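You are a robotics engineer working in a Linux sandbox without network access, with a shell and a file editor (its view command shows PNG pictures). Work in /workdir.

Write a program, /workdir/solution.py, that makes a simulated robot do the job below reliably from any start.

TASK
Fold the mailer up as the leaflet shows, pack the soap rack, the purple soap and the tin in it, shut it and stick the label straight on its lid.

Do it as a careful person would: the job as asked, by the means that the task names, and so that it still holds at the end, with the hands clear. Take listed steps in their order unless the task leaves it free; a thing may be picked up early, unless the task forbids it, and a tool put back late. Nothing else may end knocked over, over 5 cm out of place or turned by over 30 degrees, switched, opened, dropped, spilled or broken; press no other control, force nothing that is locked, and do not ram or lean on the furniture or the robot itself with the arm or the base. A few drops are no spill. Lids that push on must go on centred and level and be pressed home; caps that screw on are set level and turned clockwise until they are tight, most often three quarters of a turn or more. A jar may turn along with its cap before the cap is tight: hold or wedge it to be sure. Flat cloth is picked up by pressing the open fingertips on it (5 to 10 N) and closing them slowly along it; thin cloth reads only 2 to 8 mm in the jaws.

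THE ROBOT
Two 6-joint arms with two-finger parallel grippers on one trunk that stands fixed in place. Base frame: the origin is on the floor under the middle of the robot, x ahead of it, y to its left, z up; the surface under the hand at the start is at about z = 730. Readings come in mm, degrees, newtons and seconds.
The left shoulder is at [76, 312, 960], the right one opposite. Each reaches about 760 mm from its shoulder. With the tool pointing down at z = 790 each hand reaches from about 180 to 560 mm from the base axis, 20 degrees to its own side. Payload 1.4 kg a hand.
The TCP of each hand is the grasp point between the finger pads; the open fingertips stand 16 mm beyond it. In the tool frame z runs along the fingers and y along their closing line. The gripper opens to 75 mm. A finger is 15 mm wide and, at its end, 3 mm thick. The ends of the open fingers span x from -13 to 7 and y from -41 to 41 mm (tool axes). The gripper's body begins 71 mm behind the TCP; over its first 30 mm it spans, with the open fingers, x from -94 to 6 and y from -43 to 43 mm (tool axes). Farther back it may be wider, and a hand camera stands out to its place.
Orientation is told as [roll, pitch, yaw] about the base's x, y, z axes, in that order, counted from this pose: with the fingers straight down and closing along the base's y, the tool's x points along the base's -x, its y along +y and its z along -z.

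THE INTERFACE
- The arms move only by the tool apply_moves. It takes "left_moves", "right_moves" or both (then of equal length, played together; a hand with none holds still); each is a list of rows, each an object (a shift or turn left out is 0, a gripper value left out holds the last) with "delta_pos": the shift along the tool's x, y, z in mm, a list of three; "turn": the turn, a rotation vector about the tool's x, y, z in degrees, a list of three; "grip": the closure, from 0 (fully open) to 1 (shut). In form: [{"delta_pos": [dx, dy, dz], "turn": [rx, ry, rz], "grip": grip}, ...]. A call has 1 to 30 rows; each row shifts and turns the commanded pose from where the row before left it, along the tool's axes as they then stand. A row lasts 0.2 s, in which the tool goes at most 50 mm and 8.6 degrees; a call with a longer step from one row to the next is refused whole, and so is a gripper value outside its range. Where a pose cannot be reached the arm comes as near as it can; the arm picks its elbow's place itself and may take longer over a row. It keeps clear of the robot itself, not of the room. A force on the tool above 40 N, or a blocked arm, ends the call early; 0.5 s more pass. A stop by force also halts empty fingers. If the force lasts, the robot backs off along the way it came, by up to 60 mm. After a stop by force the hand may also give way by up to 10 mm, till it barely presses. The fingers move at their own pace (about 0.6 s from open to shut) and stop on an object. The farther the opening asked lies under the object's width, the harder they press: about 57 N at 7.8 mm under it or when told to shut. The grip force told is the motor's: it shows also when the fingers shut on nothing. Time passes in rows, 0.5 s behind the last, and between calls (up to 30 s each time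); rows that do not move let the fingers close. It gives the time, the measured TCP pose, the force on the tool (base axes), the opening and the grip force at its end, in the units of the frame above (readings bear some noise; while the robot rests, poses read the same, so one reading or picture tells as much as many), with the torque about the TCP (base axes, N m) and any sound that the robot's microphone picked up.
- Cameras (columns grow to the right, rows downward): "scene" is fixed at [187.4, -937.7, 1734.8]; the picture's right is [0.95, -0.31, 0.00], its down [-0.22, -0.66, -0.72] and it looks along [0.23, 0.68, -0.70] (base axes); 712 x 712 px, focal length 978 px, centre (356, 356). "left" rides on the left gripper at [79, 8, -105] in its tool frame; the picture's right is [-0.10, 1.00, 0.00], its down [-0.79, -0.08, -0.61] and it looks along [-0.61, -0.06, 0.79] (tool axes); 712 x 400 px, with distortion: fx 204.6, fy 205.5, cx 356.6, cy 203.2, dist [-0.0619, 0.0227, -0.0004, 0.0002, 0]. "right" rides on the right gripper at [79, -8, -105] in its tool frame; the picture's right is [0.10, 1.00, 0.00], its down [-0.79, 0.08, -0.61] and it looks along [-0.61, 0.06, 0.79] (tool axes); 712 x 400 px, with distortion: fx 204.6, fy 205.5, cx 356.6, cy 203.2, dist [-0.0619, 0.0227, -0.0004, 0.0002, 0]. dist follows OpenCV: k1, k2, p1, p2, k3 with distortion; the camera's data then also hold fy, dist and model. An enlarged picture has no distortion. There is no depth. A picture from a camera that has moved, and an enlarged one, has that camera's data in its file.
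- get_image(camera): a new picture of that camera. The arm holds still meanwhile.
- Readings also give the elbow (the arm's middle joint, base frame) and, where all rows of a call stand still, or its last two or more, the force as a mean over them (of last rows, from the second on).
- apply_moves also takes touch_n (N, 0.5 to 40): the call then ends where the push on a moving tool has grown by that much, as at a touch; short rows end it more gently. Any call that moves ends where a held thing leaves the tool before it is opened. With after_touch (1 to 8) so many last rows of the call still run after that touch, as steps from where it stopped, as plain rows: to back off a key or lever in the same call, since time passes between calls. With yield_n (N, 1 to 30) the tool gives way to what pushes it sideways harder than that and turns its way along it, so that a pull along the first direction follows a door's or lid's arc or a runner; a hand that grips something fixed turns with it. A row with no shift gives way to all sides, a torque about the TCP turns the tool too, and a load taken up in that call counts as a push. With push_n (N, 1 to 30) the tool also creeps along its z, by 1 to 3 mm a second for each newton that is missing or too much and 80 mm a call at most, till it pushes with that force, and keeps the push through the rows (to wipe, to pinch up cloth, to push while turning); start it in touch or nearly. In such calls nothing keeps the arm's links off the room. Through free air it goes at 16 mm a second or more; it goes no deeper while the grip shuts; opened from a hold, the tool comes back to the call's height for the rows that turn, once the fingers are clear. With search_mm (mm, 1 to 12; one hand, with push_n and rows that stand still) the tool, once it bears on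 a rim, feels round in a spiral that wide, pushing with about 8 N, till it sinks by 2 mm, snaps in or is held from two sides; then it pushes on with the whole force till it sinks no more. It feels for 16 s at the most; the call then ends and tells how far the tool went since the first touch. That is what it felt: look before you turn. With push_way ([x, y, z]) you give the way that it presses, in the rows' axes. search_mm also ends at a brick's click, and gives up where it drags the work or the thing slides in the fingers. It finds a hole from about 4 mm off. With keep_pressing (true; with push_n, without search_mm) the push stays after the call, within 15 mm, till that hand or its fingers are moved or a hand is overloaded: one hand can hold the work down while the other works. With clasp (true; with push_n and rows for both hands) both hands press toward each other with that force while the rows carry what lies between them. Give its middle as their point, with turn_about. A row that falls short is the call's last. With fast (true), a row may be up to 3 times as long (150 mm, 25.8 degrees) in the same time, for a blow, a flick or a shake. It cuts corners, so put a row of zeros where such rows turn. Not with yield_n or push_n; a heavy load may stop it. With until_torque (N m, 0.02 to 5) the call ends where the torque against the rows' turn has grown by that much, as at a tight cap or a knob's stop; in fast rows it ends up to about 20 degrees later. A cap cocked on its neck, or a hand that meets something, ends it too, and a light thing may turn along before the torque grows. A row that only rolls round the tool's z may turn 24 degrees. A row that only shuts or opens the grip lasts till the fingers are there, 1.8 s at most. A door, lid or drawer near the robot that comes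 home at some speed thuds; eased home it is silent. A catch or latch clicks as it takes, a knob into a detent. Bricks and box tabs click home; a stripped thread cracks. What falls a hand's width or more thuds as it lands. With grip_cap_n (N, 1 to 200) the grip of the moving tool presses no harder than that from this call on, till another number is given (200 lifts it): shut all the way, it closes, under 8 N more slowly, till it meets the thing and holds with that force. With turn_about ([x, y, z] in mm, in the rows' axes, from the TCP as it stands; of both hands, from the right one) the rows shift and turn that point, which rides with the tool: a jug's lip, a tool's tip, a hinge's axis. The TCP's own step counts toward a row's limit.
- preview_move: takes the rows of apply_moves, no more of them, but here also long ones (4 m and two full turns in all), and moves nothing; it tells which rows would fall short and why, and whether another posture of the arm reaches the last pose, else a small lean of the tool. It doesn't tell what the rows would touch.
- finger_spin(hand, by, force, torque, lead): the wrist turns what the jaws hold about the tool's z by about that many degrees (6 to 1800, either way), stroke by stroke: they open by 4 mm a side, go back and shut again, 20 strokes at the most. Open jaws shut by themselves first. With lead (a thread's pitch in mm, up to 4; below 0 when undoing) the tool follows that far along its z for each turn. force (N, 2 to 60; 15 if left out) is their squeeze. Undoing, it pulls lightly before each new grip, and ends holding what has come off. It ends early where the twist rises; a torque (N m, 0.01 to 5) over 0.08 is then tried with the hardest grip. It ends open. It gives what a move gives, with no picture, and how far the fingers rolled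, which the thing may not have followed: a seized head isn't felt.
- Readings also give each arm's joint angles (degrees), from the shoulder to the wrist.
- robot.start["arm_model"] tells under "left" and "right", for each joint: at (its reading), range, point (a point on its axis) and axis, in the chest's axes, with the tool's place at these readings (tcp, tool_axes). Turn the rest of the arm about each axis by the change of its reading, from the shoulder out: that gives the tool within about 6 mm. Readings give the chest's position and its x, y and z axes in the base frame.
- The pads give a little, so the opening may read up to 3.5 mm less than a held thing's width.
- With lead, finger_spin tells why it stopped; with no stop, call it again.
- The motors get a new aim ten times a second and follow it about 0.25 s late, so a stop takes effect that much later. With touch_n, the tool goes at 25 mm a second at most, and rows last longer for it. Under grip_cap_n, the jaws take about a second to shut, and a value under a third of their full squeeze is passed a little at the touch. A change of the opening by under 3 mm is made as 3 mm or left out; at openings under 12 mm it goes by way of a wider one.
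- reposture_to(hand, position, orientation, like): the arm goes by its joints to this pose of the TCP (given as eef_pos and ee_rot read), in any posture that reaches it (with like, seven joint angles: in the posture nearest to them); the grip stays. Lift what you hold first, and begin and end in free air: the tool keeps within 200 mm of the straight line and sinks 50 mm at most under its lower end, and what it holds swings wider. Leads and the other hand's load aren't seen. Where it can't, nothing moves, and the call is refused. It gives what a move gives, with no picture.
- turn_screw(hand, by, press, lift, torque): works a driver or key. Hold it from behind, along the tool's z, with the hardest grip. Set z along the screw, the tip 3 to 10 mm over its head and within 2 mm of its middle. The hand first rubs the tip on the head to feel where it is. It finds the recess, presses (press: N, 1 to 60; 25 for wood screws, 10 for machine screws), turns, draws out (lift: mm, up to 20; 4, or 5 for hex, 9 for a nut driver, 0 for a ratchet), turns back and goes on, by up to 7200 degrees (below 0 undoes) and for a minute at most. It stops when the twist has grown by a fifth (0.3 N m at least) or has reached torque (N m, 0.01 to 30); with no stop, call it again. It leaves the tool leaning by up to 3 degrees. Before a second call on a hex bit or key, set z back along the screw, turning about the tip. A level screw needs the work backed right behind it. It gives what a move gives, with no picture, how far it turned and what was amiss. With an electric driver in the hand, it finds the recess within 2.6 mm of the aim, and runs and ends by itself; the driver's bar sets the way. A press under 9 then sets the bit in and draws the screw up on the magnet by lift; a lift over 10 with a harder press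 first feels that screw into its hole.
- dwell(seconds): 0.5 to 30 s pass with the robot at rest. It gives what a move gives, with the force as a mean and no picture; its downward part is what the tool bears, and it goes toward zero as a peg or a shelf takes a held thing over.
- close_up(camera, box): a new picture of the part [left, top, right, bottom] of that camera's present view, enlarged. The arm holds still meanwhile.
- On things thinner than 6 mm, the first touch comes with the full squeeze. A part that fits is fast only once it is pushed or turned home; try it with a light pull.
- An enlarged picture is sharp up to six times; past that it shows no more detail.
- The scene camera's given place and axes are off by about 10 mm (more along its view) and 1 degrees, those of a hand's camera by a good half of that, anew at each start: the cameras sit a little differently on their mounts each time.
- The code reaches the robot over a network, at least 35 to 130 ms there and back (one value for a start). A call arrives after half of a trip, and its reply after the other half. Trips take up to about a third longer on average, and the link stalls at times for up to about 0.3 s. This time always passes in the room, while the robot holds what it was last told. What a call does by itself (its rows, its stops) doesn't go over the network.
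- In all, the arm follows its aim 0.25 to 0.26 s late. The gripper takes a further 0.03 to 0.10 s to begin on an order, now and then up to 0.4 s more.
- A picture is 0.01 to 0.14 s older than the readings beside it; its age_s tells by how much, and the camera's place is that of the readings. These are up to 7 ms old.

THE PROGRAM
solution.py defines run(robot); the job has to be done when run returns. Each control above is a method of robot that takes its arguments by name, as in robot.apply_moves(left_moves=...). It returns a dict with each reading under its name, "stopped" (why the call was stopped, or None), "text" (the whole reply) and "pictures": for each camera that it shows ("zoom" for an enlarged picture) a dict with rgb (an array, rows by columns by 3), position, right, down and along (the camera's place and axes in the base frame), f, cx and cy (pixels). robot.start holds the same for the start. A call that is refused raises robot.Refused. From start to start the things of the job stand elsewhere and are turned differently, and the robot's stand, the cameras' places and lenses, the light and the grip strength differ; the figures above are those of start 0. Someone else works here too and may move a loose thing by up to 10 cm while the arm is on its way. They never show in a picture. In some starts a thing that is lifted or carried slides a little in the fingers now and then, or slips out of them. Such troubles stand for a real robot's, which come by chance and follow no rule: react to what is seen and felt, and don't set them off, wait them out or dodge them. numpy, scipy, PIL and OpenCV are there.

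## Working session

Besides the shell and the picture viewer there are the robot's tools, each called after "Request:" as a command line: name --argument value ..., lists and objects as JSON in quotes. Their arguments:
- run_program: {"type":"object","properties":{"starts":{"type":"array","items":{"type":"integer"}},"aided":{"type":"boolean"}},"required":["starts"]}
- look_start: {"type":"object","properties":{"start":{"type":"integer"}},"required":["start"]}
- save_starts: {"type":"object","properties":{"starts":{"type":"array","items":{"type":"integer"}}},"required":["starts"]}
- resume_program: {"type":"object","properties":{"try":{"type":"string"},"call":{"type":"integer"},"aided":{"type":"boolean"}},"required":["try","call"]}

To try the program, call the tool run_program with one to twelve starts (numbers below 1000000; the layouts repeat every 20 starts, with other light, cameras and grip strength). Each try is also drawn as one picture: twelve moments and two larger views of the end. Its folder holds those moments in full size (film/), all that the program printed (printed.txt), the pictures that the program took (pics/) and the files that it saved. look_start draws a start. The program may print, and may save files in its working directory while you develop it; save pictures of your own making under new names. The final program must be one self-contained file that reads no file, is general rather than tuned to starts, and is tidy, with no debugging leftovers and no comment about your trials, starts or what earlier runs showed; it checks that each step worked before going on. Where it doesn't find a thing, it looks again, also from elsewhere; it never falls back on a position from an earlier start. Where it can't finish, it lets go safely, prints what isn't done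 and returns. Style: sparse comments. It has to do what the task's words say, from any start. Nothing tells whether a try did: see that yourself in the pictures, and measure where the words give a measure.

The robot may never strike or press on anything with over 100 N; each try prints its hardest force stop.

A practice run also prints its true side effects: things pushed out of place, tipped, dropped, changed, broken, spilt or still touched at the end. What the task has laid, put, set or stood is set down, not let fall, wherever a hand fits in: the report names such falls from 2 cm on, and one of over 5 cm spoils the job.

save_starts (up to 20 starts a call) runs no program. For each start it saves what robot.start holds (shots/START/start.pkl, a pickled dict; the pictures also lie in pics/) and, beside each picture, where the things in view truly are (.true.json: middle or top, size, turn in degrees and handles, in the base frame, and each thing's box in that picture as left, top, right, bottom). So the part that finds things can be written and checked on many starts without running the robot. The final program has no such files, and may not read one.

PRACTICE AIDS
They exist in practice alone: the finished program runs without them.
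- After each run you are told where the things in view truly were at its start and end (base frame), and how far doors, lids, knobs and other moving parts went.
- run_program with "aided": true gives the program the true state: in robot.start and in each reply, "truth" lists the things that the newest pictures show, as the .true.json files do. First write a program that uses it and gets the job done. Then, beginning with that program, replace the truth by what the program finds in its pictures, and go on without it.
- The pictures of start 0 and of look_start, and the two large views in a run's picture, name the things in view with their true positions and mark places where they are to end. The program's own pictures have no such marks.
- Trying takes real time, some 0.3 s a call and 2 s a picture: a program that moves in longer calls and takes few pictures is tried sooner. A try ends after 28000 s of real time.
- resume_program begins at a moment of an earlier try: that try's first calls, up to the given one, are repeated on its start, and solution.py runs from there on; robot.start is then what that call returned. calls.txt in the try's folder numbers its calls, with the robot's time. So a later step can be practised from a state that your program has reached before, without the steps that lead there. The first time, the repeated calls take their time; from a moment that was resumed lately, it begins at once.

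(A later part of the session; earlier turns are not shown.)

Request:
run_program --starts '[1208,3312,8641,15722,27583,40404,66665,83126,140947,333009,502470,918271]' --aided false

```text
start 1208: the program ran to its end; ended at 933 s after 578 calls; force stops 0; side effects: none; picture: runs/095_start1208/film.png
truly, at the start (base frame, mm): mailer middle [418.0, -85.0, 731.0], turned -84.0 degrees; soap rack middle [563.0, 266.0, 750.0], turned -88.0 degrees; mailer inside top [422.0, -85.0, 733.0], turned -84.0 degrees; purple soap middle [394.0, 252.0, 750.0], turned -81.0 degrees; tin middle [479.0, 259.0, 750.0], turned -95.0 degrees; label middle [437.0, -385.0, 806.0], turned -100.0 degrees; mailer front wall middle [339.0, -94.0, 731.0], turned to -0.0 degrees (shut 90.0, open 0.0); mailer right front ear middle [351.0, -193.0, 731.0], turned to -0.0 degrees (shut 90.0, open 0.0); mailer left front ear middle [329.0, 5.0, 731.0], turned to -0.0 degrees (shut 90.0, open 0.0); mailer right outer wall middle [431.0, -203.0, 731.0], turned to -0.0 degrees (shut 90.0, open 0.0); mailer left outer wall middle [405.0, 32.0, 731.0], turned to -0.0 degrees (shut 90.0, open 0.0); mailer right wall top middle [435.0, -240.0, 731.0], turned to -0.0 degrees (shut 90.0, open 0.0); mailer back wall middle [497.0, -77.0, 731.0], turned to -0.0 degrees (shut 90.0, open 0.0); mailer left wall top middle [401.0, 70.0, 731.0], turned to -0.0 degrees (shut 90.0, open 0.0); mailer right back ear middle [506.0, -176.0, 731.0], turned to 0.0 degrees (shut 90.0, open 0.0); mailer right inner wall middle [439.0, -277.0, 731.0], turned to -0.0 degrees (shut 90.0, open 0.0)
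truly, at the end (base frame, mm): mailer middle [387.0, 34.0, 731.0], turned -104.0 degrees; mailer inside top [391.0, 33.0, 733.0], turned -104.0 degrees; purple soap middle [393.0, 38.0, 757.0], turned -20.0 degrees; tin middle [392.0, 36.0, 774.0], turned -114.0 degrees; label middle [380.0, 15.0, 800.0], turned -104.0 degrees; label feeder middle [473.0, -391.0, 767.0], turned -100.0 degrees; mailer left wall top middle [407.0, 112.0, 800.0], turned to 93.7 degrees (shut 90.0, open 0.0); order board middle [479.0, 259.0, 736.0], turned -85.0 degrees; mailer left front ear middle [381.0, 118.0, 765.0], turned to 89.4 degrees (shut 90.0, open 0.0); mailer left outer wall middle [407.0, 115.0, 766.0], turned to 89.6 degrees (shut 90.0, open 0.0); mailer left lid wing middle [407.0, 104.0, 774.0], turned to 89.1 degrees (shut 90.0, open 0.0); mailer left inner wall middle [406.0, 108.0, 766.0], turned to 85.7 degrees (shut 90.0, open 0.0); mailer right wall top middle [368.0, -44.0, 800.0], turned to 94.0 degrees (shut 90.0, open 0.0); mailer lid middle [388.0, 34.0, 798.0], turned to 91.5 degrees (shut 90.0, open 0.0); mailer front wall middle [343.0, 45.0, 766.0], turned to 89.3 degrees (shut 90.0, open 0.0); mailer tuck flap middle [346.0, 45.0, 766.0], turned to 88.1 degrees (shut 90.0, open 0.0)
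truly, parts that move: mailer front wall turns from 90 (shut) to 0 (open) degrees: -0 at the start, -8.1 to 140.4 on the way, 89.3 at the end; mailer right front ear turns from 90 (shut) to 0 (open) degrees: -0 at the start, -10.2 to 152.2 on the way, 89.4 at the end; mailer left front ear turns from 90 (shut) to 0 (open) degrees: -0 at the start, -1.3 to 147.7 on the way, 89.4 at the end; mailer right outer wall turns from 90 (shut) to 0 (open) degrees: -0 at the start, -1.6 to 90.3 on the way, 89.6 at the end; mailer left outer wall turns from 90 (shut) to 0 (open) degrees: -0 at the start, -1.6 to 90.4 on the way, 89.6 at the end; mailer right wall top turns from 90 (shut) to 0 (open) degrees: -0 at the start, -0 to 98.2 on the way, 94 at the end; mailer back wall turns from 90 (shut) to 0 (open) degrees: -0 at the start, -2.1 to 136.4 on the way, 91.1 at the end; mailer left wall top turns from 90 (shut) to 0 (open) degrees: -0 at the start, -0 to 100.2 on the way, 93.7 at the end

start 3312: the program ran to its end; ended at 900 s after 570 calls; force stops 0; side effects: none; picture: runs/095_start3312/film.png
truly, at the start (base frame, mm): mailer middle [468.0, -43.0, 731.0], turned -87.0 degrees; soap rack middle [541.0, 250.0, 750.0], turned -94.0 degrees; mailer inside top [472.0, -43.0, 733.0], turned -87.0 degrees; purple soap middle [371.0, 252.0, 750.0], turned -87.0 degrees; tin middle [456.0, 251.0, 750.0], turned -101.0 degrees; label middle [453.0, -390.0, 806.0], turned -90.0 degrees; mailer right front ear middle [395.0, -147.0, 731.0], turned to -0.0 degrees (shut 90.0, open 0.0); mailer front wall middle [388.0, -47.0, 731.0], turned to -0.0 degrees (shut 90.0, open 0.0); mailer right outer wall middle [475.0, -161.0, 731.0], turned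 to -0.0 degrees (shut 90.0, open 0.0); mailer left front ear middle [384.0, 52.0, 731.0], turned to -0.0 degrees (shut 90.0, open 0.0); mailer right wall top middle [477.0, -198.0, 731.0], turned to -0.0 degrees (shut 90.0, open 0.0); mailer right inner wall middle [479.0, -235.0, 731.0], turned to -0.0 degrees (shut 90.0, open 0.0); mailer left outer wall middle [461.0, 75.0, 731.0], turned to -0.0 degrees (shut 90.0, open 0.0); mailer right back ear middle [552.0, -138.0, 731.0], turned to 0.0 degrees (shut 90.0, open 0.0); mailer back wall middle [548.0, -38.0, 731.0], turned to -0.0 degrees (shut 90.0, open 0.0); mailer left wall top middle [459.0, 113.0, 731.0], turned to 0.0 degrees (shut 90.0, open 0.0)
truly, at the end (base frame, mm): mailer middle [379.0, 48.0, 731.0], turned -99.0 degrees; mailer inside top [382.0, 47.0, 733.0], turned -99.0 degrees; purple soap middle [383.0, 49.0, 757.0], turned -10.0 degrees; tin middle [387.0, 49.0, 774.0], turned -113.0 degrees; label middle [374.0, 23.0, 800.0], turned -100.0 degrees; mailer left wall top middle [392.0, 127.0, 801.0], turned to 87.7 degrees (shut 90.0, open 0.0); label feeder middle [490.0, -390.0, 767.0], turned -90.0 degrees; mailer left front ear middle [366.0, 131.0, 765.0], turned to 89.4 degrees (shut 90.0, open 0.0); order board middle [456.0, 251.0, 736.0], turned -91.0 degrees; mailer left outer wall middle [392.0, 130.0, 766.0], turned to 89.6 degrees (shut 90.0, open 0.0); mailer left lid wing middle [393.0, 119.0, 774.0], turned to 89.7 degrees (shut 90.0, open 0.0); mailer left inner wall middle [391.0, 123.0, 767.0], turned to 91.6 degrees (shut 90.0, open 0.0); mailer lid middle [379.0, 48.0, 798.0], turned to 91.5 degrees (shut 90.0, open 0.0); mailer front wall middle [333.0, 55.0, 766.0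], turned to 89.3 degrees (shut 90.0, open 0.0); mailer tuck flap middle [336.0, 55.0, 766.0], turned to 88.1 degrees (shut 90.0, open 0.0); mailer right wall top middle [365.0, -31.0, 800.0], turned to 94.0 degrees (shut 90.0, open 0.0)
truly, parts that move: mailer right front ear turns from 90 (shut) to 0 (open) degrees: -0 at the start, -10.3 to 154.3 on the way, 89.4 at the end; mailer front wall turns from 90 (shut) to 0 (open) degrees: -0 at the start, -7.5 to 140.4 on the way, 89.3 at the end; mailer right outer wall turns from 90 (shut) to 0 (open) degrees: -0 at the start, -1.8 to 90.3 on the way, 89.6 at the end; mailer left front ear turns from 90 (shut) to 0 (open) degrees: -0 at the start, -1.3 to 142.2 on the way, 89.4 at the end; mailer right wall top turns from 90 (shut) to 0 (open) degrees: -0 at the start, -0 to 98.6 on the way, 94 at the end; mailer right inner wall turns from 90 (shut) to 0 (open) degrees: -0 at the start, -0 to 110.2 on the way, 85.4 at the end; mailer left outer wall turns from 90 (shut) to 0 (open) degrees: -0 at the start, -1.8 to 90.4 on the way, 89.6 at the end; mailer right back ear turns from 90 (shut) to 0 (open) degrees: 0 at the start, -1.3 to 142.8 on the way, 89.4 at the end

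start 8641: the program ran to its end; ended at 901 s after 588 calls; force stops 0; side effects: none; picture: runs/095_start8641/film.png
truly, at the start (base frame, mm): mailer middle [452.0, -55.0, 731.0], turned -89.0 degrees; soap rack middle [564.0, 272.0, 750.0], turned -83.0 degrees; mailer inside top [456.0, -55.0, 733.0], turned -89.0 degrees; purple soap middle [397.0, 243.0, 750.0], turned -76.0 degrees; tin middle [480.0, 258.0, 750.0], turned -90.0 degrees; label middle [453.0, -390.0, 806.0], turned -90.0 degrees; mailer right front ear middle [375.0, -157.0, 731.0], turned to -0.0 degrees (shut 90.0, open 0.0); mailer front wall middle [372.0, -57.0, 731.0], turned to -0.0 degrees (shut 90.0, open 0.0); mailer right outer wall middle [454.0, -173.0, 731.0], turned to -0.0 degrees (shut 90.0, open 0.0); mailer right wall top middle [455.0, -211.0, 731.0], turned to -0.0 degrees (shut 90.0, open 0.0); mailer right inner wall middle [456.0, -248.0, 731.0], turned to -0.0 degrees (shut 90.0, open 0.0); mailer left front ear middle [371.0, 43.0, 731.0], turned to -0.0 degrees (shut 90.0, open 0.0); mailer right back ear middle [532.0, -154.0, 731.0], turned to 0.0 degrees (shut 90.0, open 0.0); mailer back wall middle [532.0, -54.0, 731.0], turned to -0.0 degrees (shut 90.0, open 0.0); mailer left outer wall middle [449.0, 63.0, 731.0], turned to -0.0 degrees (shut 90.0, open 0.0); mailer left wall top middle [449.0, 100.0, 731.0], turned to 0.0 degrees (shut 90.0, open 0.0)
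truly, at the end (base frame, mm): mailer middle [381.0, 44.0, 731.0], turned -104.0 degrees; mailer inside top [384.0, 43.0, 733.0], turned -104.0 degrees; purple soap middle [387.0, 46.0, 757.0], turned -16.0 degrees; tin middle [382.0, 48.0, 774.0], turned -106.0 degrees; label middle [372.0, 21.0, 800.0], turned -104.0 degrees; mailer left wall top middle [400.0, 122.0, 800.0], turned to 92.3 degrees (shut 90.0, open 0.0); label feeder middle [490.0, -390.0, 767.0], turned -90.0 degrees; mailer left front ear middle [375.0, 128.0, 765.0], turned to 89.4 degrees (shut 90.0, open 0.0); order board middle [480.0, 258.0, 736.0], turned -80.0 degrees; mailer left outer wall middle [401.0, 125.0, 766.0], turned to 89.6 degrees (shut 90.0, open 0.0); mailer left lid wing middle [401.0, 113.0, 774.0], turned to 90.2 degrees (shut 90.0, open 0.0); mailer left inner wall middle [399.0, 118.0, 767.0], turned to 87.1 degrees (shut 90.0, open 0.0); mailer lid middle [381.0, 44.0, 798.0], turned to 91.5 degrees (shut 90.0, open 0.0); mailer front wall middle [336.0, 56.0, 766.0], turned to 89.3 degrees (shut 90.0, open 0.0); mailer tuck flap middle [339.0, 55.0, 766.0], turned to 88.1 degrees (shut 90.0, open 0.0); mailer right wall top middle [361.0, -33.0, 800.0], turned to 94.0 degrees (shut 90.0, open 0.0)
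truly, parts that move: mailer right front ear turns from 90 (shut) to 0 (open) degrees: -0 at the start, -8.8 to 151.7 on the way, 89.4 at the end; mailer front wall turns from 90 (shut) to 0 (open) degrees: -0 at the start, -6.5 to 139.8 on the way, 89.3 at the end; mailer right outer wall turns from 90 (shut) to 0 (open) degrees: -0 at the start, -2 to 90.3 on the way, 89.6 at the end; mailer right wall top turns from 90 (shut) to 0 (open) degrees: -0 at the start, -0 to 98.2 on the way, 94 at the end; mailer right inner wall turns from 90 (shut) to 0 (open) degrees: -0 at the start, -0 to 108.6 on the way, 85.4 at the end; mailer left front ear turns from 90 (shut) to 0 (open) degrees: -0 at the start, -1.1 to 144.5 on the way, 89.4 at the end; mailer right back ear turns from 90 (shut) to 0 (open) degrees: 0 at the start, -1.3 to 147.2 on the way, 89.4 at the end; mailer back wall turns from 90 (shut) to 0 (open) degrees: -0 at the start, -1.7 to 137 on the way, 91.1 at the end

start 15722: the program ran to its end; ended at 945 s after 610 calls; force stops 0; side effects: none; picture: runs/095_start15722/film.png
truly, at the start (base frame, mm): mailer middle [404.0, -31.0, 731.0], turned -61.0 degrees; soap rack middle [529.0, 230.0, 750.0], turned -105.0 degrees; mailer inside top [408.0, -29.0, 733.0], turned -61.0 degrees; purple soap middle [363.0, 267.0, 750.0], turned -98.0 degrees; tin middle [446.0, 249.0, 750.0], turned -112.0 degrees; label middle [453.0, -390.0, 806.0], turned -90.0 degrees; mailer front wall middle [335.0, -70.0, 731.0], turned to -0.0 degrees (shut 90.0, open 0.0); mailer right front ear middle [385.0, -157.0, 731.0], turned to -0.0 degrees (shut 90.0, open 0.0); mailer left front ear middle [287.0, 18.0, 731.0], turned to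 -0.0 degrees (shut 90.0, open 0.0); mailer right outer wall middle [462.0, -134.0, 731.0], turned to -0.0 degrees (shut 90.0, open 0.0); mailer right wall top middle [480.0, -167.0, 731.0], turned to -0.0 degrees (shut 90.0, open 0.0); mailer left outer wall middle [347.0, 72.0, 731.0], turned to -0.0 degrees (shut 90.0, open 0.0); mailer back wall middle [474.0, 8.0, 731.0], turned to -0.0 degrees (shut 90.0, open 0.0); mailer right inner wall middle [498.0, -199.0, 731.0], turned to -0.0 degrees (shut 90.0, open 0.0); mailer right back ear middle [521.0, -80.0, 731.0], turned to 0.0 degrees (shut 90.0, open 0.0); mailer left wall top middle [328.0, 105.0, 731.0], turned to 0.0 degrees (shut 90.0, open 0.0)
truly, at the end (base frame, mm): mailer middle [386.0, 51.0, 731.0], turned -99.0 degrees; mailer inside top [390.0, 50.0, 733.0], turned -99.0 degrees; purple soap middle [390.0, 52.0, 757.0], turned -11.0 degrees; tin middle [394.0, 53.0, 774.0], turned -126.0 degrees; label middle [381.0, 32.0, 800.0], turned -99.0 degrees; mailer left wall top middle [399.0, 130.0, 800.0], turned to 92.5 degrees (shut 90.0, open 0.0); order board middle [446.0, 249.0, 736.0], turned -102.0 degrees; label feeder middle [490.0, -390.0, 767.0], turned -90.0 degrees; mailer left front ear middle [373.0, 134.0, 765.0], turned to 89.4 degrees (shut 90.0, open 0.0); mailer left outer wall middle [400.0, 133.0, 766.0], turned to 89.6 degrees (shut 90.0, open 0.0); mailer left lid wing middle [400.0, 120.0, 774.0], turned to 92.2 degrees (shut 90.0, open 0.0); mailer left inner wall middle [399.0, 126.0, 767.0], turned to 86.9 degrees (shut 90.0, open 0.0); mailer lid middle [386.0, 51.0, 799.0], turned to 91.4 degrees (shut 90.0, open 0.0); mailer front wall middle [341.0, 58.0, 766.0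], turned to 89.3 degrees (shut 90.0, open 0.0); mailer tuck flap middle [344.0, 58.0, 766.0], turned to 88.2 degrees (shut 90.0, open 0.0); mailer right wall top middle [373.0, -29.0, 800.0], turned to 93.8 degrees (shut 90.0, open 0.0)
truly, parts that move: mailer front wall turns from 90 (shut) to 0 (open) degrees: -0 at the start, -5.4 to 140.1 on the way, 89.3 at the end; mailer right front ear turns from 90 (shut) to 0 (open) degrees: -0 at the start, -9.5 to 154.4 on the way, 89.4 at the end; mailer left front ear turns from 90 (shut) to 0 (open) degrees: -0 at the start, -1.2 to 144.8 on the way, 89.4 at the end; mailer right outer wall turns from 90 (shut) to 0 (open) degrees: -0 at the start, -1.9 to 90.3 on the way, 89.6 at the end; mailer right wall top turns from 90 (shut) to 0 (open) degrees: -0 at the start, -0 to 98.2 on the way, 93.8 at the end; mailer left outer wall turns from 90 (shut) to 0 (open) degrees: -0 at the start, -1.8 to 90.4 on the way, 89.6 at the end; mailer back wall turns from 90 (shut) to 0 (open) degrees: -0 at the start, -1.6 to 137.1 on the way, 91.1 at the end; mailer right inner wall turns from 90 (shut) to 0 (open) degrees: -0 at the start, -0 to 109.1 on the way, 85.6 at the end

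start 27583: the program ran to its end; ended at 970 s after 596 calls; force stops 0; side effects: none; picture: runs/095_start27583/film.png
truly, at the start (base frame, mm): mailer middle [409.0, -107.0, 731.0], turned -120.0 degrees; soap rack middle [528.0, 260.0, 750.0], turned -92.0 degrees; mailer inside top [412.0, -109.0, 733.0], turned -120.0 degrees; purple soap middle [358.0, 258.0, 750.0], turned -85.0 degrees; tin middle [443.0, 259.0, 750.0], turned -99.0 degrees; label middle [436.0, -388.0, 806.0], turned -94.0 degrees; mailer right outer wall middle [350.0, -210.0, 731.0], turned to -0.0 degrees (shut 90.0, open 0.0); mailer right front ear middle [291.0, -155.0, 731.0], turned to -0.0 degrees (shut 90.0, open 0.0); mailer right wall top middle [331.0, -243.0, 731.0], turned to -0.0 degrees (shut 90.0, open 0.0); mailer right back ear middle [427.0, -233.0, 731.0], turned to 0.0 degrees (shut 90.0, open 0.0); mailer right inner wall middle [313.0, -275.0, 731.0], turned to -0.0 degrees (shut 90.0, open 0.0); mailer front wall middle [339.0, -68.0, 731.0], turned to -0.0 degrees (shut 90.0, open 0.0); mailer back wall middle [478.0, -147.0, 731.0], turned to -0.0 degrees (shut 90.0, open 0.0); mailer right lid wing middle [497.0, -269.0, 731.0], turned to 0.0 degrees (shut 90.0, open 0.0); mailer lid middle [546.0, -186.0, 731.0], turned to -0.0 degrees (shut 90.0, open 0.0); mailer left front ear middle [390.0, 18.0, 731.0], turned to -0.0 degrees (shut 90.0, open 0.0)
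truly, at the end (base frame, mm): mailer middle [386.0, 54.0, 731.0], turned -100.0 degrees; mailer inside top [390.0, 53.0, 733.0], turned -100.0 degrees; purple soap middle [390.0, 54.0, 757.0], turned -12.0 degrees; tin middle [389.0, 53.0, 774.0], turned -111.0 degrees; label middle [380.0, 29.0, 800.0], turned -99.0 degrees; label feeder middle [472.0, -391.0, 767.0], turned -95.0 degrees; mailer left wall top middle [400.0, 133.0, 800.0], turned to 92.9 degrees (shut 90.0, open 0.0); order board middle [443.0, 259.0, 736.0], turned -89.0 degrees; mailer left front ear middle [374.0, 138.0, 765.0], turned to 89.4 degrees (shut 90.0, open 0.0); mailer left outer wall middle [401.0, 136.0, 766.0], turned to 89.6 degrees (shut 90.0, open 0.0); mailer left lid wing middle [401.0, 124.0, 774.0], turned to 91.7 degrees (shut 90.0, open 0.0); mailer left inner wall middle [399.0, 129.0, 767.0], turned to 86.5 degrees (shut 90.0, open 0.0); mailer lid middle [386.0, 54.0, 799.0], turned to 91.5 degrees (shut 90.0, open 0.0); mailer front wall middle [341.0, 62.0, 766.0], turned to 89.3 degrees (shut 90.0, open 0.0); mailer tuck flap middle [344.0, 62.0, 766.0], turned to 88.2 degrees (shut 90.0, open 0.0); mailer right wall top middle [372.0, -25.0, 800.0], turned to 91.8 degrees (shut 90.0, open 0.0)
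truly, parts that move: mailer right outer wall turns from 90 (shut) to 0 (open) degrees: -0 at the start, -1.7 to 90.3 on the way, 89.6 at the end; mailer right front ear turns from 90 (shut) to 0 (open) degrees: -0 at the start, -8.6 to 154.5 on the way, 89.4 at the end; mailer right wall top turns from 90 (shut) to 0 (open) degrees: -0 at the start, -0 to 98.1 on the way, 91.8 at the end; mailer right back ear turns from 90 (shut) to 0 (open) degrees: 0 at the start, -1.4 to 150.5 on the way, 89.4 at the end; mailer right inner wall turns from 90 (shut) to 0 (open) degrees: -0 at the start, -0 to 109.8 on the way, 87.6 at the end; mailer front wall turns from 90 (shut) to 0 (open) degrees: -0 at the start, -8 to 139.9 on the way, 89.3 at the end; mailer back wall turns from 90 (shut) to 0 (open) degrees: -0 at the start, -2.3 to 135.9 on the way, 91.1 at the end; mailer right lid wing turns from 90 (shut) to 0 (open) degrees: 0 at the start, -1.3 to 156.5 on the way, 91.5 at the end

start 40404: the program ran to its end; ended at 976 s after 624 calls; force stops 0; side effects: none; picture: runs/095_start40404/film.png
truly, at the start (base frame, mm): mailer middle [380.0, -53.0, 731.0], turned -72.0 degrees; soap rack middle [545.0, 260.0, 750.0], turned -93.0 degrees; mailer inside top [384.0, -52.0, 733.0], turned -72.0 degrees; purple soap middle [375.0, 260.0, 750.0], turned -86.0 degrees; tin middle [460.0, 260.0, 750.0], turned -100.0 degrees; label middle [431.0, -389.0, 806.0], turned -97.0 degrees; mailer front wall middle [304.0, -77.0, 731.0], turned to -0.0 degrees (shut 90.0, open 0.0); mailer right front ear middle [336.0, -172.0, 731.0], turned to -0.0 degrees (shut 90.0, open 0.0); mailer left inner wall middle [321.0, 131.0, 731.0], turned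 to 0.0 degrees (shut 90.0, open 0.0); mailer left wall top middle [332.0, 95.0, 731.0], turned to 0.0 degrees (shut 90.0, open 0.0); mailer right outer wall middle [417.0, -165.0, 731.0], turned to -0.0 degrees (shut 90.0, open 0.0); order board middle [460.0, 260.0, 736.0], turned -90.0 degrees; mailer left front ear middle [275.0, 18.0, 731.0], turned to -0.0 degrees (shut 90.0, open 0.0); mailer right wall top middle [428.0, -201.0, 731.0], turned to -0.0 degrees (shut 90.0, open 0.0); mailer left outer wall middle [344.0, 59.0, 731.0], turned to -0.0 degrees (shut 90.0, open 0.0); mailer left back ear middle [424.0, 66.0, 731.0], turned to 0.0 degrees (shut 90.0, open 0.0)
truly, at the end (base frame, mm): mailer middle [390.0, 47.0, 731.0], turned -102.0 degrees; mailer inside top [394.0, 46.0, 733.0], turned -102.0 degrees; purple soap middle [396.0, 50.0, 757.0], turned -14.0 degrees; tin middle [393.0, 51.0, 774.0], turned -116.0 degrees; label middle [385.0, 26.0, 800.0], turned -103.0 degrees; label feeder middle [467.0, -394.0, 767.0], turned -97.0 degrees; mailer left wall top middle [408.0, 126.0, 800.0], turned to 93.8 degrees (shut 90.0, open 0.0); order board middle [460.0, 260.0, 736.0], turned -90.0 degrees; mailer left front ear middle [382.0, 131.0, 765.0], turned to 89.4 degrees (shut 90.0, open 0.0); mailer left outer wall middle [408.0, 129.0, 766.0], turned to 89.6 degrees (shut 90.0, open 0.0); mailer left lid wing middle [409.0, 117.0, 774.0], turned to 89.1 degrees (shut 90.0, open 0.0); mailer left inner wall middle [407.0, 122.0, 766.0], turned to 85.6 degrees (shut 90.0, open 0.0); mailer lid middle [391.0, 47.0, 799.0], turned to 91.4 degrees (shut 90.0, open 0.0); mailer front wall middle [346.0, 57.0, 766.0], turned to 89.3 degrees (shut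 90.0, open 0.0); mailer tuck flap middle [348.0, 57.0, 766.0], turned to 88.2 degrees (shut 90.0, open 0.0); mailer right wall top middle [373.0, -31.0, 800.0], turned to 91.2 degrees (shut 90.0, open 0.0)
truly, parts that move: mailer front wall turns from 90 (shut) to 0 (open) degrees: -0 at the start, -8.7 to 139.3 on the way, 89.3 at the end; mailer right front ear turns from 90 (shut) to 0 (open) degrees: -0 at the start, -7.2 to 155.6 on the way, 89.4 at the end; mailer left inner wall turns from 90 (shut) to 0 (open) degrees: 0 at the start, 0 to 110 on the way, 85.6 at the end; mailer left wall top turns from 90 (shut) to 0 (open) degrees: 0 at the start, 0 to 99 on the way, 93.8 at the end; mailer right outer wall turns from 90 (shut) to 0 (open) degrees: -0 at the start, -1.8 to 90.4 on the way, 89.6 at the end; mailer left front ear turns from 90 (shut) to 0 (open) degrees: -0 at the start, -1.2 to 143.8 on the way, 89.4 at the end; mailer right wall top turns from 90 (shut) to 0 (open) degrees: -0 at the start, -0 to 99.8 on the way, 91.2 at the end; mailer left outer wall turns from 90 (shut) to 0 (open) degrees: -0 at the start, -1.7 to 90.4 on the way, 89.6 at the end

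start 66665: the program ran to its end; ended at 907 s after 583 calls; force stops 0; side effects: none; picture: runs/095_start66665/film.png
truly, at the start (base frame, mm): mailer middle [433.0, -77.0, 731.0], turned -74.0 degrees; soap rack middle [529.0, 256.0, 750.0], turned -93.0 degrees; mailer inside top [437.0, -76.0, 733.0], turned -74.0 degrees; purple soap middle [359.0, 254.0, 750.0], turned -86.0 degrees; tin middle [444.0, 255.0, 750.0], turned -100.0 degrees; label middle [442.0, -396.0, 806.0], turned -88.0 degrees; mailer left inner wall middle [380.0, 108.0, 731.0], turned to -0.0 degrees (shut 90.0, open 0.0); mailer front wall middle [356.0, -99.0, 731.0], turned to -0.0 degrees (shut 90.0, open 0.0); mailer left front ear middle [330.0, -3.0, 731.0], turned to -0.0 degrees (shut 90.0, open 0.0); mailer left wall top middle [390.0, 73.0, 731.0], turned to -0.0 degrees (shut 90.0, open 0.0); mailer left outer wall middle [400.0, 36.0, 731.0], turned to -0.0 degrees (shut 90.0, open 0.0); mailer right front ear middle [385.0, -195.0, 731.0], turned to -0.0 degrees (shut 90.0, open 0.0); order board middle [444.0, 255.0, 736.0], turned -90.0 degrees; mailer left back ear middle [481.0, 40.0, 731.0], turned to 0.0 degrees (shut 90.0, open 0.0); mailer right outer wall middle [465.0, -191.0, 731.0], turned to -0.0 degrees (shut 90.0, open 0.0); mailer back wall middle [510.0, -55.0, 731.0], turned to -0.0 degrees (shut 90.0, open 0.0)
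truly, at the end (base frame, mm): mailer middle [386.0, 45.0, 731.0], turned -102.0 degrees; mailer inside top [390.0, 45.0, 733.0], turned -102.0 degrees; purple soap middle [390.0, 48.0, 757.0], turned -14.0 degrees; tin middle [386.0, 48.0, 774.0], turned -115.0 degrees; label middle [380.0, 23.0, 801.0], turned -101.0 degrees; label feeder middle [479.0, -395.0, 767.0], turned -88.0 degrees; order board middle [444.0, 255.0, 736.0], turned -90.0 degrees; mailer left wall top middle [402.0, 124.0, 800.0], turned to 92.0 degrees (shut 90.0, open 0.0); mailer left front ear middle [377.0, 129.0, 765.0], turned to 89.4 degrees (shut 90.0, open 0.0); mailer left outer wall middle [403.0, 127.0, 766.0], turned to 89.6 degrees (shut 90.0, open 0.0); mailer left inner wall middle [402.0, 120.0, 767.0], turned to 87.4 degrees (shut 90.0, open 0.0); mailer left lid wing middle [403.0, 114.0, 774.0], turned to 92.1 degrees (shut 90.0, open 0.0); mailer lid middle [386.0, 45.0, 798.0], turned to 91.5 degrees (shut 90.0, open 0.0); mailer right wall top middle [369.0, -33.0, 800.0], turned to 94.5 degrees (shut 90.0, open 0.0); mailer front wall middle [341.0, 55.0, 766.0], turned to 89.3 degrees (shut 90.0, open 0.0); mailer tuck flap middle [344.0, 54.0, 766.0], turned to 88.1 degrees (shut 90.0, open 0.0)
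truly, parts that move: mailer left inner wall turns from 90 (shut) to 0 (open) degrees: -0 at the start, -0 to 110.7 on the way, 87.4 at the end; mailer front wall turns from 90 (shut) to 0 (open) degrees: -0 at the start, -6.9 to 140 on the way, 89.3 at the end; mailer left front ear turns from 90 (shut) to 0 (open) degrees: -0 at the start, -1.2 to 146.4 on the way, 89.4 at the end; mailer left wall top turns from 90 (shut) to 0 (open) degrees: -0 at the start, -0 to 98.8 on the way, 92 at the end; mailer left outer wall turns from 90 (shut) to 0 (open) degrees: -0 at the start, -1.8 to 90.4 on the way, 89.6 at the end; mailer right front ear turns from 90 (shut) to 0 (open) degrees: -0 at the start, -8.9 to 155.6 on the way, 89.4 at the end; mailer left back ear turns from 90 (shut) to 0 (open) degrees: 0 at the start, -4.7 to 144.2 on the way, 89.4 at the end; mailer right outer wall turns from 90 (shut) to 0 (open) degrees: -0 at the start, -1.8 to 90.4 on the way, 89.6 at the end

start 83126: the program ran to its end; ended at 895 s after 563 calls; force stops 0; side effects: none; picture: runs/095_start83126/film.png
truly, at the start (base frame, mm): mailer middle [396.0, -96.0, 731.0], turned -85.0 degrees; soap rack middle [529.0, 255.0, 750.0], turned -96.0 degrees; mailer inside top [400.0, -96.0, 733.0], turned -85.0 degrees; purple soap middle [360.0, 263.0, 750.0], turned -89.0 degrees; tin middle [444.0, 259.0, 750.0], turned -103.0 degrees; label middle [457.0, -390.0, 806.0], turned -94.0 degrees; mailer left inner wall middle [380.0, 96.0, 731.0], turned to -0.0 degrees (shut 90.0, open 0.0); order board middle [444.0, 259.0, 736.0], turned -93.0 degrees; mailer front wall middle [316.0, -102.0, 731.0], turned to -0.0 degrees (shut 90.0, open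 0.0); mailer left wall top middle [383.0, 59.0, 731.0], turned to -0.0 degrees (shut 90.0, open 0.0); mailer right front ear middle [326.0, -202.0, 731.0], turned to -0.0 degrees (shut 90.0, open 0.0); mailer left outer wall middle [386.0, 22.0, 731.0], turned to -0.0 degrees (shut 90.0, open 0.0); mailer left front ear middle [310.0, -3.0, 731.0], turned to -0.0 degrees (shut 90.0, open 0.0); mailer right outer wall middle [406.0, -213.0, 731.0], turned to -0.0 degrees (shut 90.0, open 0.0); mailer right wall top middle [409.0, -251.0, 731.0], turned to -0.0 degrees (shut 90.0, open 0.0); mailer left back ear middle [466.0, 10.0, 731.0], turned to 0.0 degrees (shut 90.0, open 0.0)
truly, at the end (base frame, mm): mailer middle [384.0, 41.0, 731.0], turned -104.0 degrees; mailer inside top [388.0, 40.0, 733.0], turned -104.0 degrees; purple soap middle [390.0, 42.0, 757.0], turned -18.0 degrees; tin middle [385.0, 44.0, 774.0], turned -123.0 degrees; label middle [377.0, 18.0, 800.0], turned -105.0 degrees; order board middle [445.0, 259.0, 736.0], turned -93.0 degrees; mailer left wall top middle [404.0, 118.0, 800.0], turned to 93.0 degrees (shut 90.0, open 0.0); mailer left front ear middle [379.0, 125.0, 765.0], turned to 89.4 degrees (shut 90.0, open 0.0); label feeder middle [494.0, -392.0, 767.0], turned -94.0 degrees; mailer left outer wall middle [405.0, 122.0, 766.0], turned to 89.6 degrees (shut 90.0, open 0.0); mailer left lid wing middle [405.0, 109.0, 774.0], turned to 90.8 degrees (shut 90.0, open 0.0); mailer left inner wall middle [403.0, 115.0, 767.0], turned to 86.4 degrees (shut 90.0, open 0.0); mailer lid middle [385.0, 41.0, 798.0], turned to 91.5 degrees (shut 90.0, open 0.0); mailer front wall middle [340.0, 52.0, 766.0], turned to 89.3 degrees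 (shut 90.0, open 0.0); mailer tuck flap middle [343.0, 51.0, 766.0], turned to 88.1 degrees (shut 90.0, open 0.0); mailer right wall top middle [365.0, -37.0, 800.0], turned to 92.7 degrees (shut 90.0, open 0.0)
truly, parts that move: mailer left inner wall turns from 90 (shut) to 0 (open) degrees: -0 at the start, -0 to 103 on the way, 86.4 at the end; mailer front wall turns from 90 (shut) to 0 (open) degrees: -0 at the start, -6.2 to 139.9 on the way, 89.3 at the end; mailer left wall top turns from 90 (shut) to 0 (open) degrees: -0 at the start, -0 to 99 on the way, 93 at the end; mailer right front ear turns from 90 (shut) to 0 (open) degrees: -0 at the start, -8.5 to 159.7 on the way, 89.4 at the end; mailer left outer wall turns from 90 (shut) to 0 (open) degrees: -0 at the start, -1.8 to 90.4 on the way, 89.6 at the end; mailer left front ear turns from 90 (shut) to 0 (open) degrees: -0 at the start, -1.1 to 139.6 on the way, 89.4 at the end; mailer right outer wall turns from 90 (shut) to 0 (open) degrees: -0 at the start, -1.8 to 90.4 on the way, 89.6 at the end; mailer right wall top turns from 90 (shut) to 0 (open) degrees: -0 at the start, -0 to 98.2 on the way, 92.7 at the end

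start 140947: the program ran to its end; ended at 910 s after 568 calls; force stops 0; side effects: none; picture: runs/095_start140947/film.png
truly, at the start (base frame, mm): mailer middle [374.0, -87.0, 731.0], turned -58.0 degrees; soap rack middle [539.0, 243.0, 750.0], turned -97.0 degrees; mailer inside top [378.0, -85.0, 733.0], turned -58.0 degrees; purple soap middle [369.0, 256.0, 750.0], turned -90.0 degrees; tin middle [454.0, 250.0, 750.0], turned -104.0 degrees; label middle [451.0, -395.0, 806.0], turned -88.0 degrees; mailer right front ear middle [360.0, -213.0, 731.0], turned to -0.0 degrees (shut 90.0, open 0.0); mailer front wall middle [306.0, -128.0, 731.0], turned to -0.0 degrees (shut 90.0, open 0.0); mailer right outer wall middle [436.0, -187.0, 731.0], turned to -0.0 degrees (shut 90.0, open 0.0); mailer right wall top middle [456.0, -220.0, 731.0], turned to -0.0 degrees (shut 90.0, open 0.0); mailer right back ear middle [493.0, -131.0, 731.0], turned to 0.0 degrees (shut 90.0, open 0.0); mailer back wall middle [442.0, -45.0, 731.0], turned to -0.0 degrees (shut 90.0, open 0.0); mailer right inner wall middle [475.0, -251.0, 731.0], turned to -0.0 degrees (shut 90.0, open 0.0); mailer left front ear middle [255.0, -43.0, 731.0], turned to -0.0 degrees (shut 90.0, open 0.0); mailer left outer wall middle [312.0, 14.0, 731.0], turned to -0.0 degrees (shut 90.0, open 0.0); mailer left back ear middle [389.0, 39.0, 731.0], turned to 0.0 degrees (shut 90.0, open 0.0)
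truly, at the end (base frame, mm): mailer middle [388.0, 50.0, 731.0], turned -103.0 degrees; mailer inside top [392.0, 50.0, 733.0], turned -103.0 degrees; purple soap middle [391.0, 52.0, 757.0], turned -14.0 degrees; tin middle [394.0, 51.0, 774.0], turned -120.0 degrees; label middle [380.0, 30.0, 800.0], turned -103.0 degrees; mailer left wall top middle [406.0, 129.0, 800.0], turned to 93.3 degrees (shut 90.0, open 0.0); label feeder middle [488.0, -394.0, 767.0], turned -88.0 degrees; order board middle [454.0, 250.0, 736.0], turned -94.0 degrees; mailer left front ear middle [380.0, 134.0, 765.0], turned to 89.4 degrees (shut 90.0, open 0.0); mailer left outer wall middle [406.0, 132.0, 766.0], turned to 89.6 degrees (shut 90.0, open 0.0); mailer left lid wing middle [406.0, 119.0, 774.0], turned to 91.2 degrees (shut 90.0, open 0.0); mailer left inner wall middle [405.0, 125.0, 766.0], turned to 86.1 degrees (shut 90.0, open 0.0); mailer lid middle [388.0, 50.0, 798.0], turned to 91.5 degrees (shut 90.0, open 0.0); mailer front wall middle [343.0, 61.0, 766.0], turned to 89.3 degrees (shut 90.0, open 0.0); mailer tuck flap middle [346.0, 60.0, 766.0], turned to 88.1 degrees (shut 90.0, open 0.0); mailer right wall top middle [370.0, -28.0, 800.0], turned to 94.1 degrees (shut 90.0, open 0.0)
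truly, parts that move: mailer right front ear turns from 90 (shut) to 0 (open) degrees: -0 at the start, -8.6 to 156.9 on the way, 89.4 at the end; mailer front wall turns from 90 (shut) to 0 (open) degrees: -0 at the start, -8.8 to 139.8 on the way, 89.3 at the end; mailer right outer wall turns from 90 (shut) to 0 (open) degrees: -0 at the start, -1.8 to 90.4 on the way, 89.6 at the end; mailer right wall top turns from 90 (shut) to 0 (open) degrees: -0 at the start, -0 to 98.1 on the way, 94.1 at the end; mailer right back ear turns from 90 (shut) to 0 (open) degrees: 0 at the start, -1.3 to 147 on the way, 89.4 at the end; mailer back wall turns from 90 (shut) to 0 (open) degrees: -0 at the start, -2.4 to 121.3 on the way, 91.1 at the end; mailer right inner wall turns from 90 (shut) to 0 (open) degrees: -0 at the start, -0 to 110 on the way, 85.3 at the end; mailer left front ear turns from 90 (shut) to 0 (open) degrees: -0 at the start, -1.1 to 152.7 on the way, 89.4 at the end

start 333009: the program ran to its end; ended at 897 s after 583 calls; force stops 0; side effects: none; picture: runs/095_start333009/film.png
truly, at the start (base frame, mm): mailer middle [428.0, -51.0, 731.0], turned -129.0 degrees; soap rack middle [531.0, 275.0, 750.0], turned -82.0 degrees; mailer inside top [431.0, -53.0, 733.0], turned -129.0 degrees; purple soap middle [364.0, 243.0, 750.0], turned -75.0 degrees; tin middle [448.0, 259.0, 750.0], turned -89.0 degrees; label middle [453.0, -390.0, 806.0], turned -90.0 degrees; mailer right front ear middle [305.0, -80.0, 731.0], turned to -0.0 degrees (shut 90.0, open 0.0); mailer right outer wall middle [354.0, -143.0, 731.0], turned to -0.0 degrees (shut 90.0, open 0.0); mailer right wall top middle [331.0, -173.0, 731.0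], turned to -0.0 degrees (shut 90.0, open 0.0); mailer right inner wall middle [308.0, -201.0, 731.0], turned to -0.0 degrees (shut 90.0, open 0.0); order board middle [448.0, 259.0, 736.0], turned -79.0 degrees; mailer front wall middle [366.0, -1.0, 731.0], turned to -0.0 degrees (shut 90.0, open 0.0); mailer right back ear middle [427.0, -178.0, 731.0], turned to 0.0 degrees (shut 90.0, open 0.0); mailer left front ear middle [430.0, 76.0, 731.0], turned to -0.0 degrees (shut 90.0, open 0.0); mailer back wall middle [491.0, -101.0, 731.0], turned to -0.0 degrees (shut 90.0, open 0.0); mailer right lid wing middle [490.0, -225.0, 731.0], turned to 0.0 degrees (shut 90.0, open 0.0)
truly, at the end (base frame, mm): mailer middle [372.0, 49.0, 731.0], turned -102.0 degrees; mailer inside top [376.0, 48.0, 733.0], turned -102.0 degrees; purple soap middle [379.0, 51.0, 757.0], turned -12.0 degrees; tin middle [373.0, 54.0, 774.0], turned -110.0 degrees; label middle [366.0, 29.0, 800.0], turned -103.0 degrees; mailer left wall top middle [389.0, 127.0, 800.0], turned to 93.3 degrees (shut 90.0, open 0.0); label feeder middle [490.0, -390.0, 767.0], turned -90.0 degrees; order board middle [448.0, 259.0, 736.0], turned -79.0 degrees; mailer left front ear middle [363.0, 132.0, 765.0], turned to 89.4 degrees (shut 90.0, open 0.0); mailer left outer wall middle [390.0, 130.0, 766.0], turned to 89.6 degrees (shut 90.0, open 0.0); mailer left inner wall middle [388.0, 123.0, 766.0], turned to 86.1 degrees (shut 90.0, open 0.0); mailer left lid wing middle [390.0, 117.0, 774.0], turned to 94.1 degrees (shut 90.0, open 0.0); mailer lid middle [372.0, 49.0, 798.0], turned to 91.5 degrees (shut 90.0, open 0.0); mailer front wall middle [327.0, 58.0, 766.0], turned to 89.3 degrees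 (shut 90.0, open 0.0); mailer tuck flap middle [330.0, 58.0, 766.0], turned to 88.1 degrees (shut 90.0, open 0.0); mailer right wall top middle [355.0, -30.0, 800.0], turned to 94.5 degrees (shut 90.0, open 0.0)
truly, parts that move: mailer right front ear turns from 90 (shut) to 0 (open) degrees: -0 at the start, -9.7 to 159.1 on the way, 89.4 at the end; mailer right outer wall turns from 90 (shut) to 0 (open) degrees: -0 at the start, -1.7 to 90.4 on the way, 89.6 at the end; mailer right wall top turns from 90 (shut) to 0 (open) degrees: -0 at the start, -0 to 98.2 on the way, 94.5 at the end; mailer right inner wall turns from 90 (shut) to 0 (open) degrees: -0 at the start, -0 to 110.5 on the way, 84.9 at the end; mailer front wall turns from 90 (shut) to 0 (open) degrees: -0 at the start, -6.9 to 140.1 on the way, 89.3 at the end; mailer right back ear turns from 90 (shut) to 0 (open) degrees: 0 at the start, -1.3 to 146.1 on the way, 89.4 at the end; mailer left front ear turns from 90 (shut) to 0 (open) degrees: -0 at the start, -1.2 to 148.4 on the way, 89.4 at the end; mailer back wall turns from 90 (shut) to 0 (open) degrees: -0 at the start, -1.9 to 111.5 on the way, 91.1 at the end

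start 502470: the program ran to its end; ended at 958 s after 587 calls; force stops 0; side effects: none; picture: runs/095_start502470/film.png
truly, at the start (base frame, mm): mailer middle [411.0, -102.0, 731.0], turned -58.0 degrees; soap rack middle [549.0, 253.0, 750.0], turned -96.0 degrees; mailer inside top [415.0, -100.0, 733.0], turned -58.0 degrees; purple soap middle [379.0, 263.0, 750.0], turned -89.0 degrees; tin middle [464.0, 258.0, 750.0], turned -103.0 degrees; label middle [453.0, -390.0, 806.0], turned -90.0 degrees; label feeder middle [490.0, -390.0, 767.0], turned -90.0 degrees; mailer right front ear middle [397.0, -229.0, 731.0], turned to -0.0 degrees (shut 90.0, open 0.0); mailer right inner wall middle [512.0, -267.0, 731.0], turned to -0.0 degrees (shut 90.0, open 0.0); mailer right wall top middle [493.0, -235.0, 731.0], turned to -0.0 degrees (shut 90.0, open 0.0); order board middle [464.0, 258.0, 736.0], turned -93.0 degrees; mailer right outer wall middle [473.0, -203.0, 731.0], turned to -0.0 degrees (shut 90.0, open 0.0); mailer front wall middle [343.0, -144.0, 731.0], turned to -0.0 degrees (shut 90.0, open 0.0)
truly, at the end (base frame, mm): mailer middle [383.0, 54.0, 731.0], turned -104.0 degrees; mailer inside top [387.0, 53.0, 733.0], turned -104.0 degrees; purple soap middle [388.0, 56.0, 757.0], turned -15.0 degrees; tin middle [384.0, 57.0, 774.0], turned -122.0 degrees; label middle [377.0, 30.0, 800.0], turned -104.0 degrees; mailer left wall top middle [402.0, 132.0, 800.0], turned to 91.3 degrees (shut 90.0, open 0.0); label feeder middle [490.0, -390.0, 767.0], turned -90.0 degrees; mailer left front ear middle [377.0, 138.0, 765.0], turned to 89.4 degrees (shut 90.0, open 0.0); order board middle [464.0, 258.0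, 736.0], turned -93.0 degrees; mailer left outer wall middle [403.0, 135.0, 766.0], turned to 89.6 degrees (shut 90.0, open 0.0); mailer left lid wing middle [402.0, 122.0, 774.0], turned to 92.0 degrees (shut 90.0, open 0.0); mailer left inner wall middle [401.0, 128.0, 767.0], turned to 88.1 degrees (shut 90.0, open 0.0); mailer lid middle [383.0, 54.0, 798.0], turned to 91.5 degrees (shut 90.0, open 0.0); mailer front wall middle [338.0, 65.0, 766.0], turned to 89.3 degrees (shut 90.0, open 0.0); mailer tuck flap middle [341.0, 64.0, 766.0], turned to 88.1 degrees (shut 90.0, open 0.0); mailer right wall top middle [363.0, -24.0, 800.0], turned to 93.0 degrees (shut 90.0, open 0.0)
truly, parts that move: mailer right front ear turns from 90 (shut) to 0 (open) degrees: -0 at the start, -8.5 to 154.4 on the way, 89.4 at the end; mailer right inner wall turns from 90 (shut) to 0 (open) degrees: -0 at the start, -0 to 110.2 on the way, 86.4 at the end; mailer right wall top turns from 90 (shut) to 0 (open) degrees: -0 at the start, -0 to 98.6 on the way, 93 at the end; mailer right outer wall turns from 90 (shut) to 0 (open) degrees: -0 at the start, -2.2 to 90.4 on the way, 89.6 at the end; mailer front wall turns from 90 (shut) to 0 (open) degrees: -0 at the start, -5.7 to 139.9 on the way, 89.3 at the end; mailer left inner wall turns from 90 (shut) to 0 (open) degrees: -0 at the start, -0 to 110.7 on the way, 88.1 at the end; mailer left front ear turns from 90 (shut) to 0 (open) degrees: -0 at the start, -1.1 to 150.9 on the way, 89.4 at the end; mailer right back ear turns from 90 (shut) to 0 (open) degrees: 0 at the start, -3.8 to 150.7 on the way, 89.4 at the end

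start 918271: the program ran to its end; ended at 929 s after 564 calls; force stops 0; side effects: none; picture: runs/095_start918271/film.png
truly, at the start (base frame, mm): mailer middle [404.0, -81.0, 731.0], turned -92.0 degrees; soap rack middle [545.0, 254.0, 750.0], turned -89.0 degrees; mailer inside top [408.0, -82.0, 733.0], turned -92.0 degrees; purple soap middle [375.0, 242.0, 750.0], turned -82.0 degrees; tin middle [460.0, 248.0, 750.0], turned -96.0 degrees; label middle [453.0, -390.0, 806.0], turned -90.0 degrees; label feeder middle [490.0, -390.0, 767.0], turned -90.0 degrees; mailer right inner wall middle [397.0, -274.0, 731.0], turned to -0.0 degrees (shut 90.0, open 0.0); mailer right wall top middle [398.0, -237.0, 731.0], turned to -0.0 degrees (shut 90.0, open 0.0); order board middle [460.0, 248.0, 736.0], turned -86.0 degrees; mailer right front ear middle [322.0, -178.0, 731.0], turned to -0.0 degrees (shut 90.0, open 0.0); mailer right outer wall middle [399.0, -199.0, 731.0], turned to -0.0 degrees (shut 90.0, open 0.0); mailer right back ear middle [478.0, -184.0, 731.0], turned to 0.0 degrees (shut 90.0, open 0.0)
truly, at the end (base frame, mm): mailer middle [385.0, 50.0, 731.0], turned -101.0 degrees; mailer inside top [389.0, 49.0, 733.0], turned -101.0 degrees; purple soap middle [391.0, 52.0, 757.0], turned -12.0 degrees; tin middle [389.0, 53.0, 774.0], turned -112.0 degrees; label middle [382.0, 28.0, 800.0], turned -102.0 degrees; label feeder middle [490.0, -390.0, 767.0], turned -90.0 degrees; mailer left wall top middle [401.0, 128.0, 800.0], turned to 92.3 degrees (shut 90.0, open 0.0); mailer left front ear middle [375.0, 133.0, 765.0], turned to 89.4 degrees (shut 90.0, open 0.0); order board middle [460.0, 248.0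, 736.0], turned -86.0 degrees; mailer left outer wall middle [401.0, 132.0, 766.0], turned to 89.6 degrees (shut 90.0, open 0.0); mailer left lid wing middle [402.0, 119.0, 774.0], turned to 91.3 degrees (shut 90.0, open 0.0); mailer left inner wall middle [400.0, 125.0, 767.0], turned to 87.1 degrees (shut 90.0, open 0.0); mailer lid middle [386.0, 50.0, 799.0], turned to 91.4 degrees (shut 90.0, open 0.0); mailer right wall top middle [370.0, -29.0, 800.0], turned to 93.1 degrees (shut 90.0, open 0.0); mailer front wall middle [340.0, 58.0, 766.0], turned to 89.3 degrees (shut 90.0, open 0.0); mailer tuck flap middle [343.0, 58.0, 766.0], turned to 88.2 degrees (shut 90.0, open 0.0)
truly, parts that move: mailer right inner wall turns from 90 (shut) to 0 (open) degrees: -0 at the start, -0 to 110.2 on the way, 86.3 at the end; mailer right wall top turns from 90 (shut) to 0 (open) degrees: -0 at the start, -0 to 98.3 on the way, 93.1 at the end; mailer right front ear turns from 90 (shut) to 0 (open) degrees: -0 at the start, -9 to 151.7 on the way, 89.4 at the end; mailer right outer wall turns from 90 (shut) to 0 (open) degrees: -0 at the start, -1.6 to 90.3 on the way, 89.6 at the end; mailer right back ear turns from 90 (shut) to 0 (open) degrees: 0 at the start, -1.2 to 149.7 on the way, 89.4 at the end; mailer left inner wall turns from 90 (shut) to 0 (open) degrees: -0 at the start, -0 to 110 on the way, 87.1 at the end; mailer front wall turns from 90 (shut) to 0 (open) degrees: -0 at the start, -6.8 to 140 on the way, 89.3 at the end; mailer left wall top turns from 90 (shut) to 0 (open) degrees: -0 at the start, -0 to 100.1 on the way, 92.3 at the end
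```

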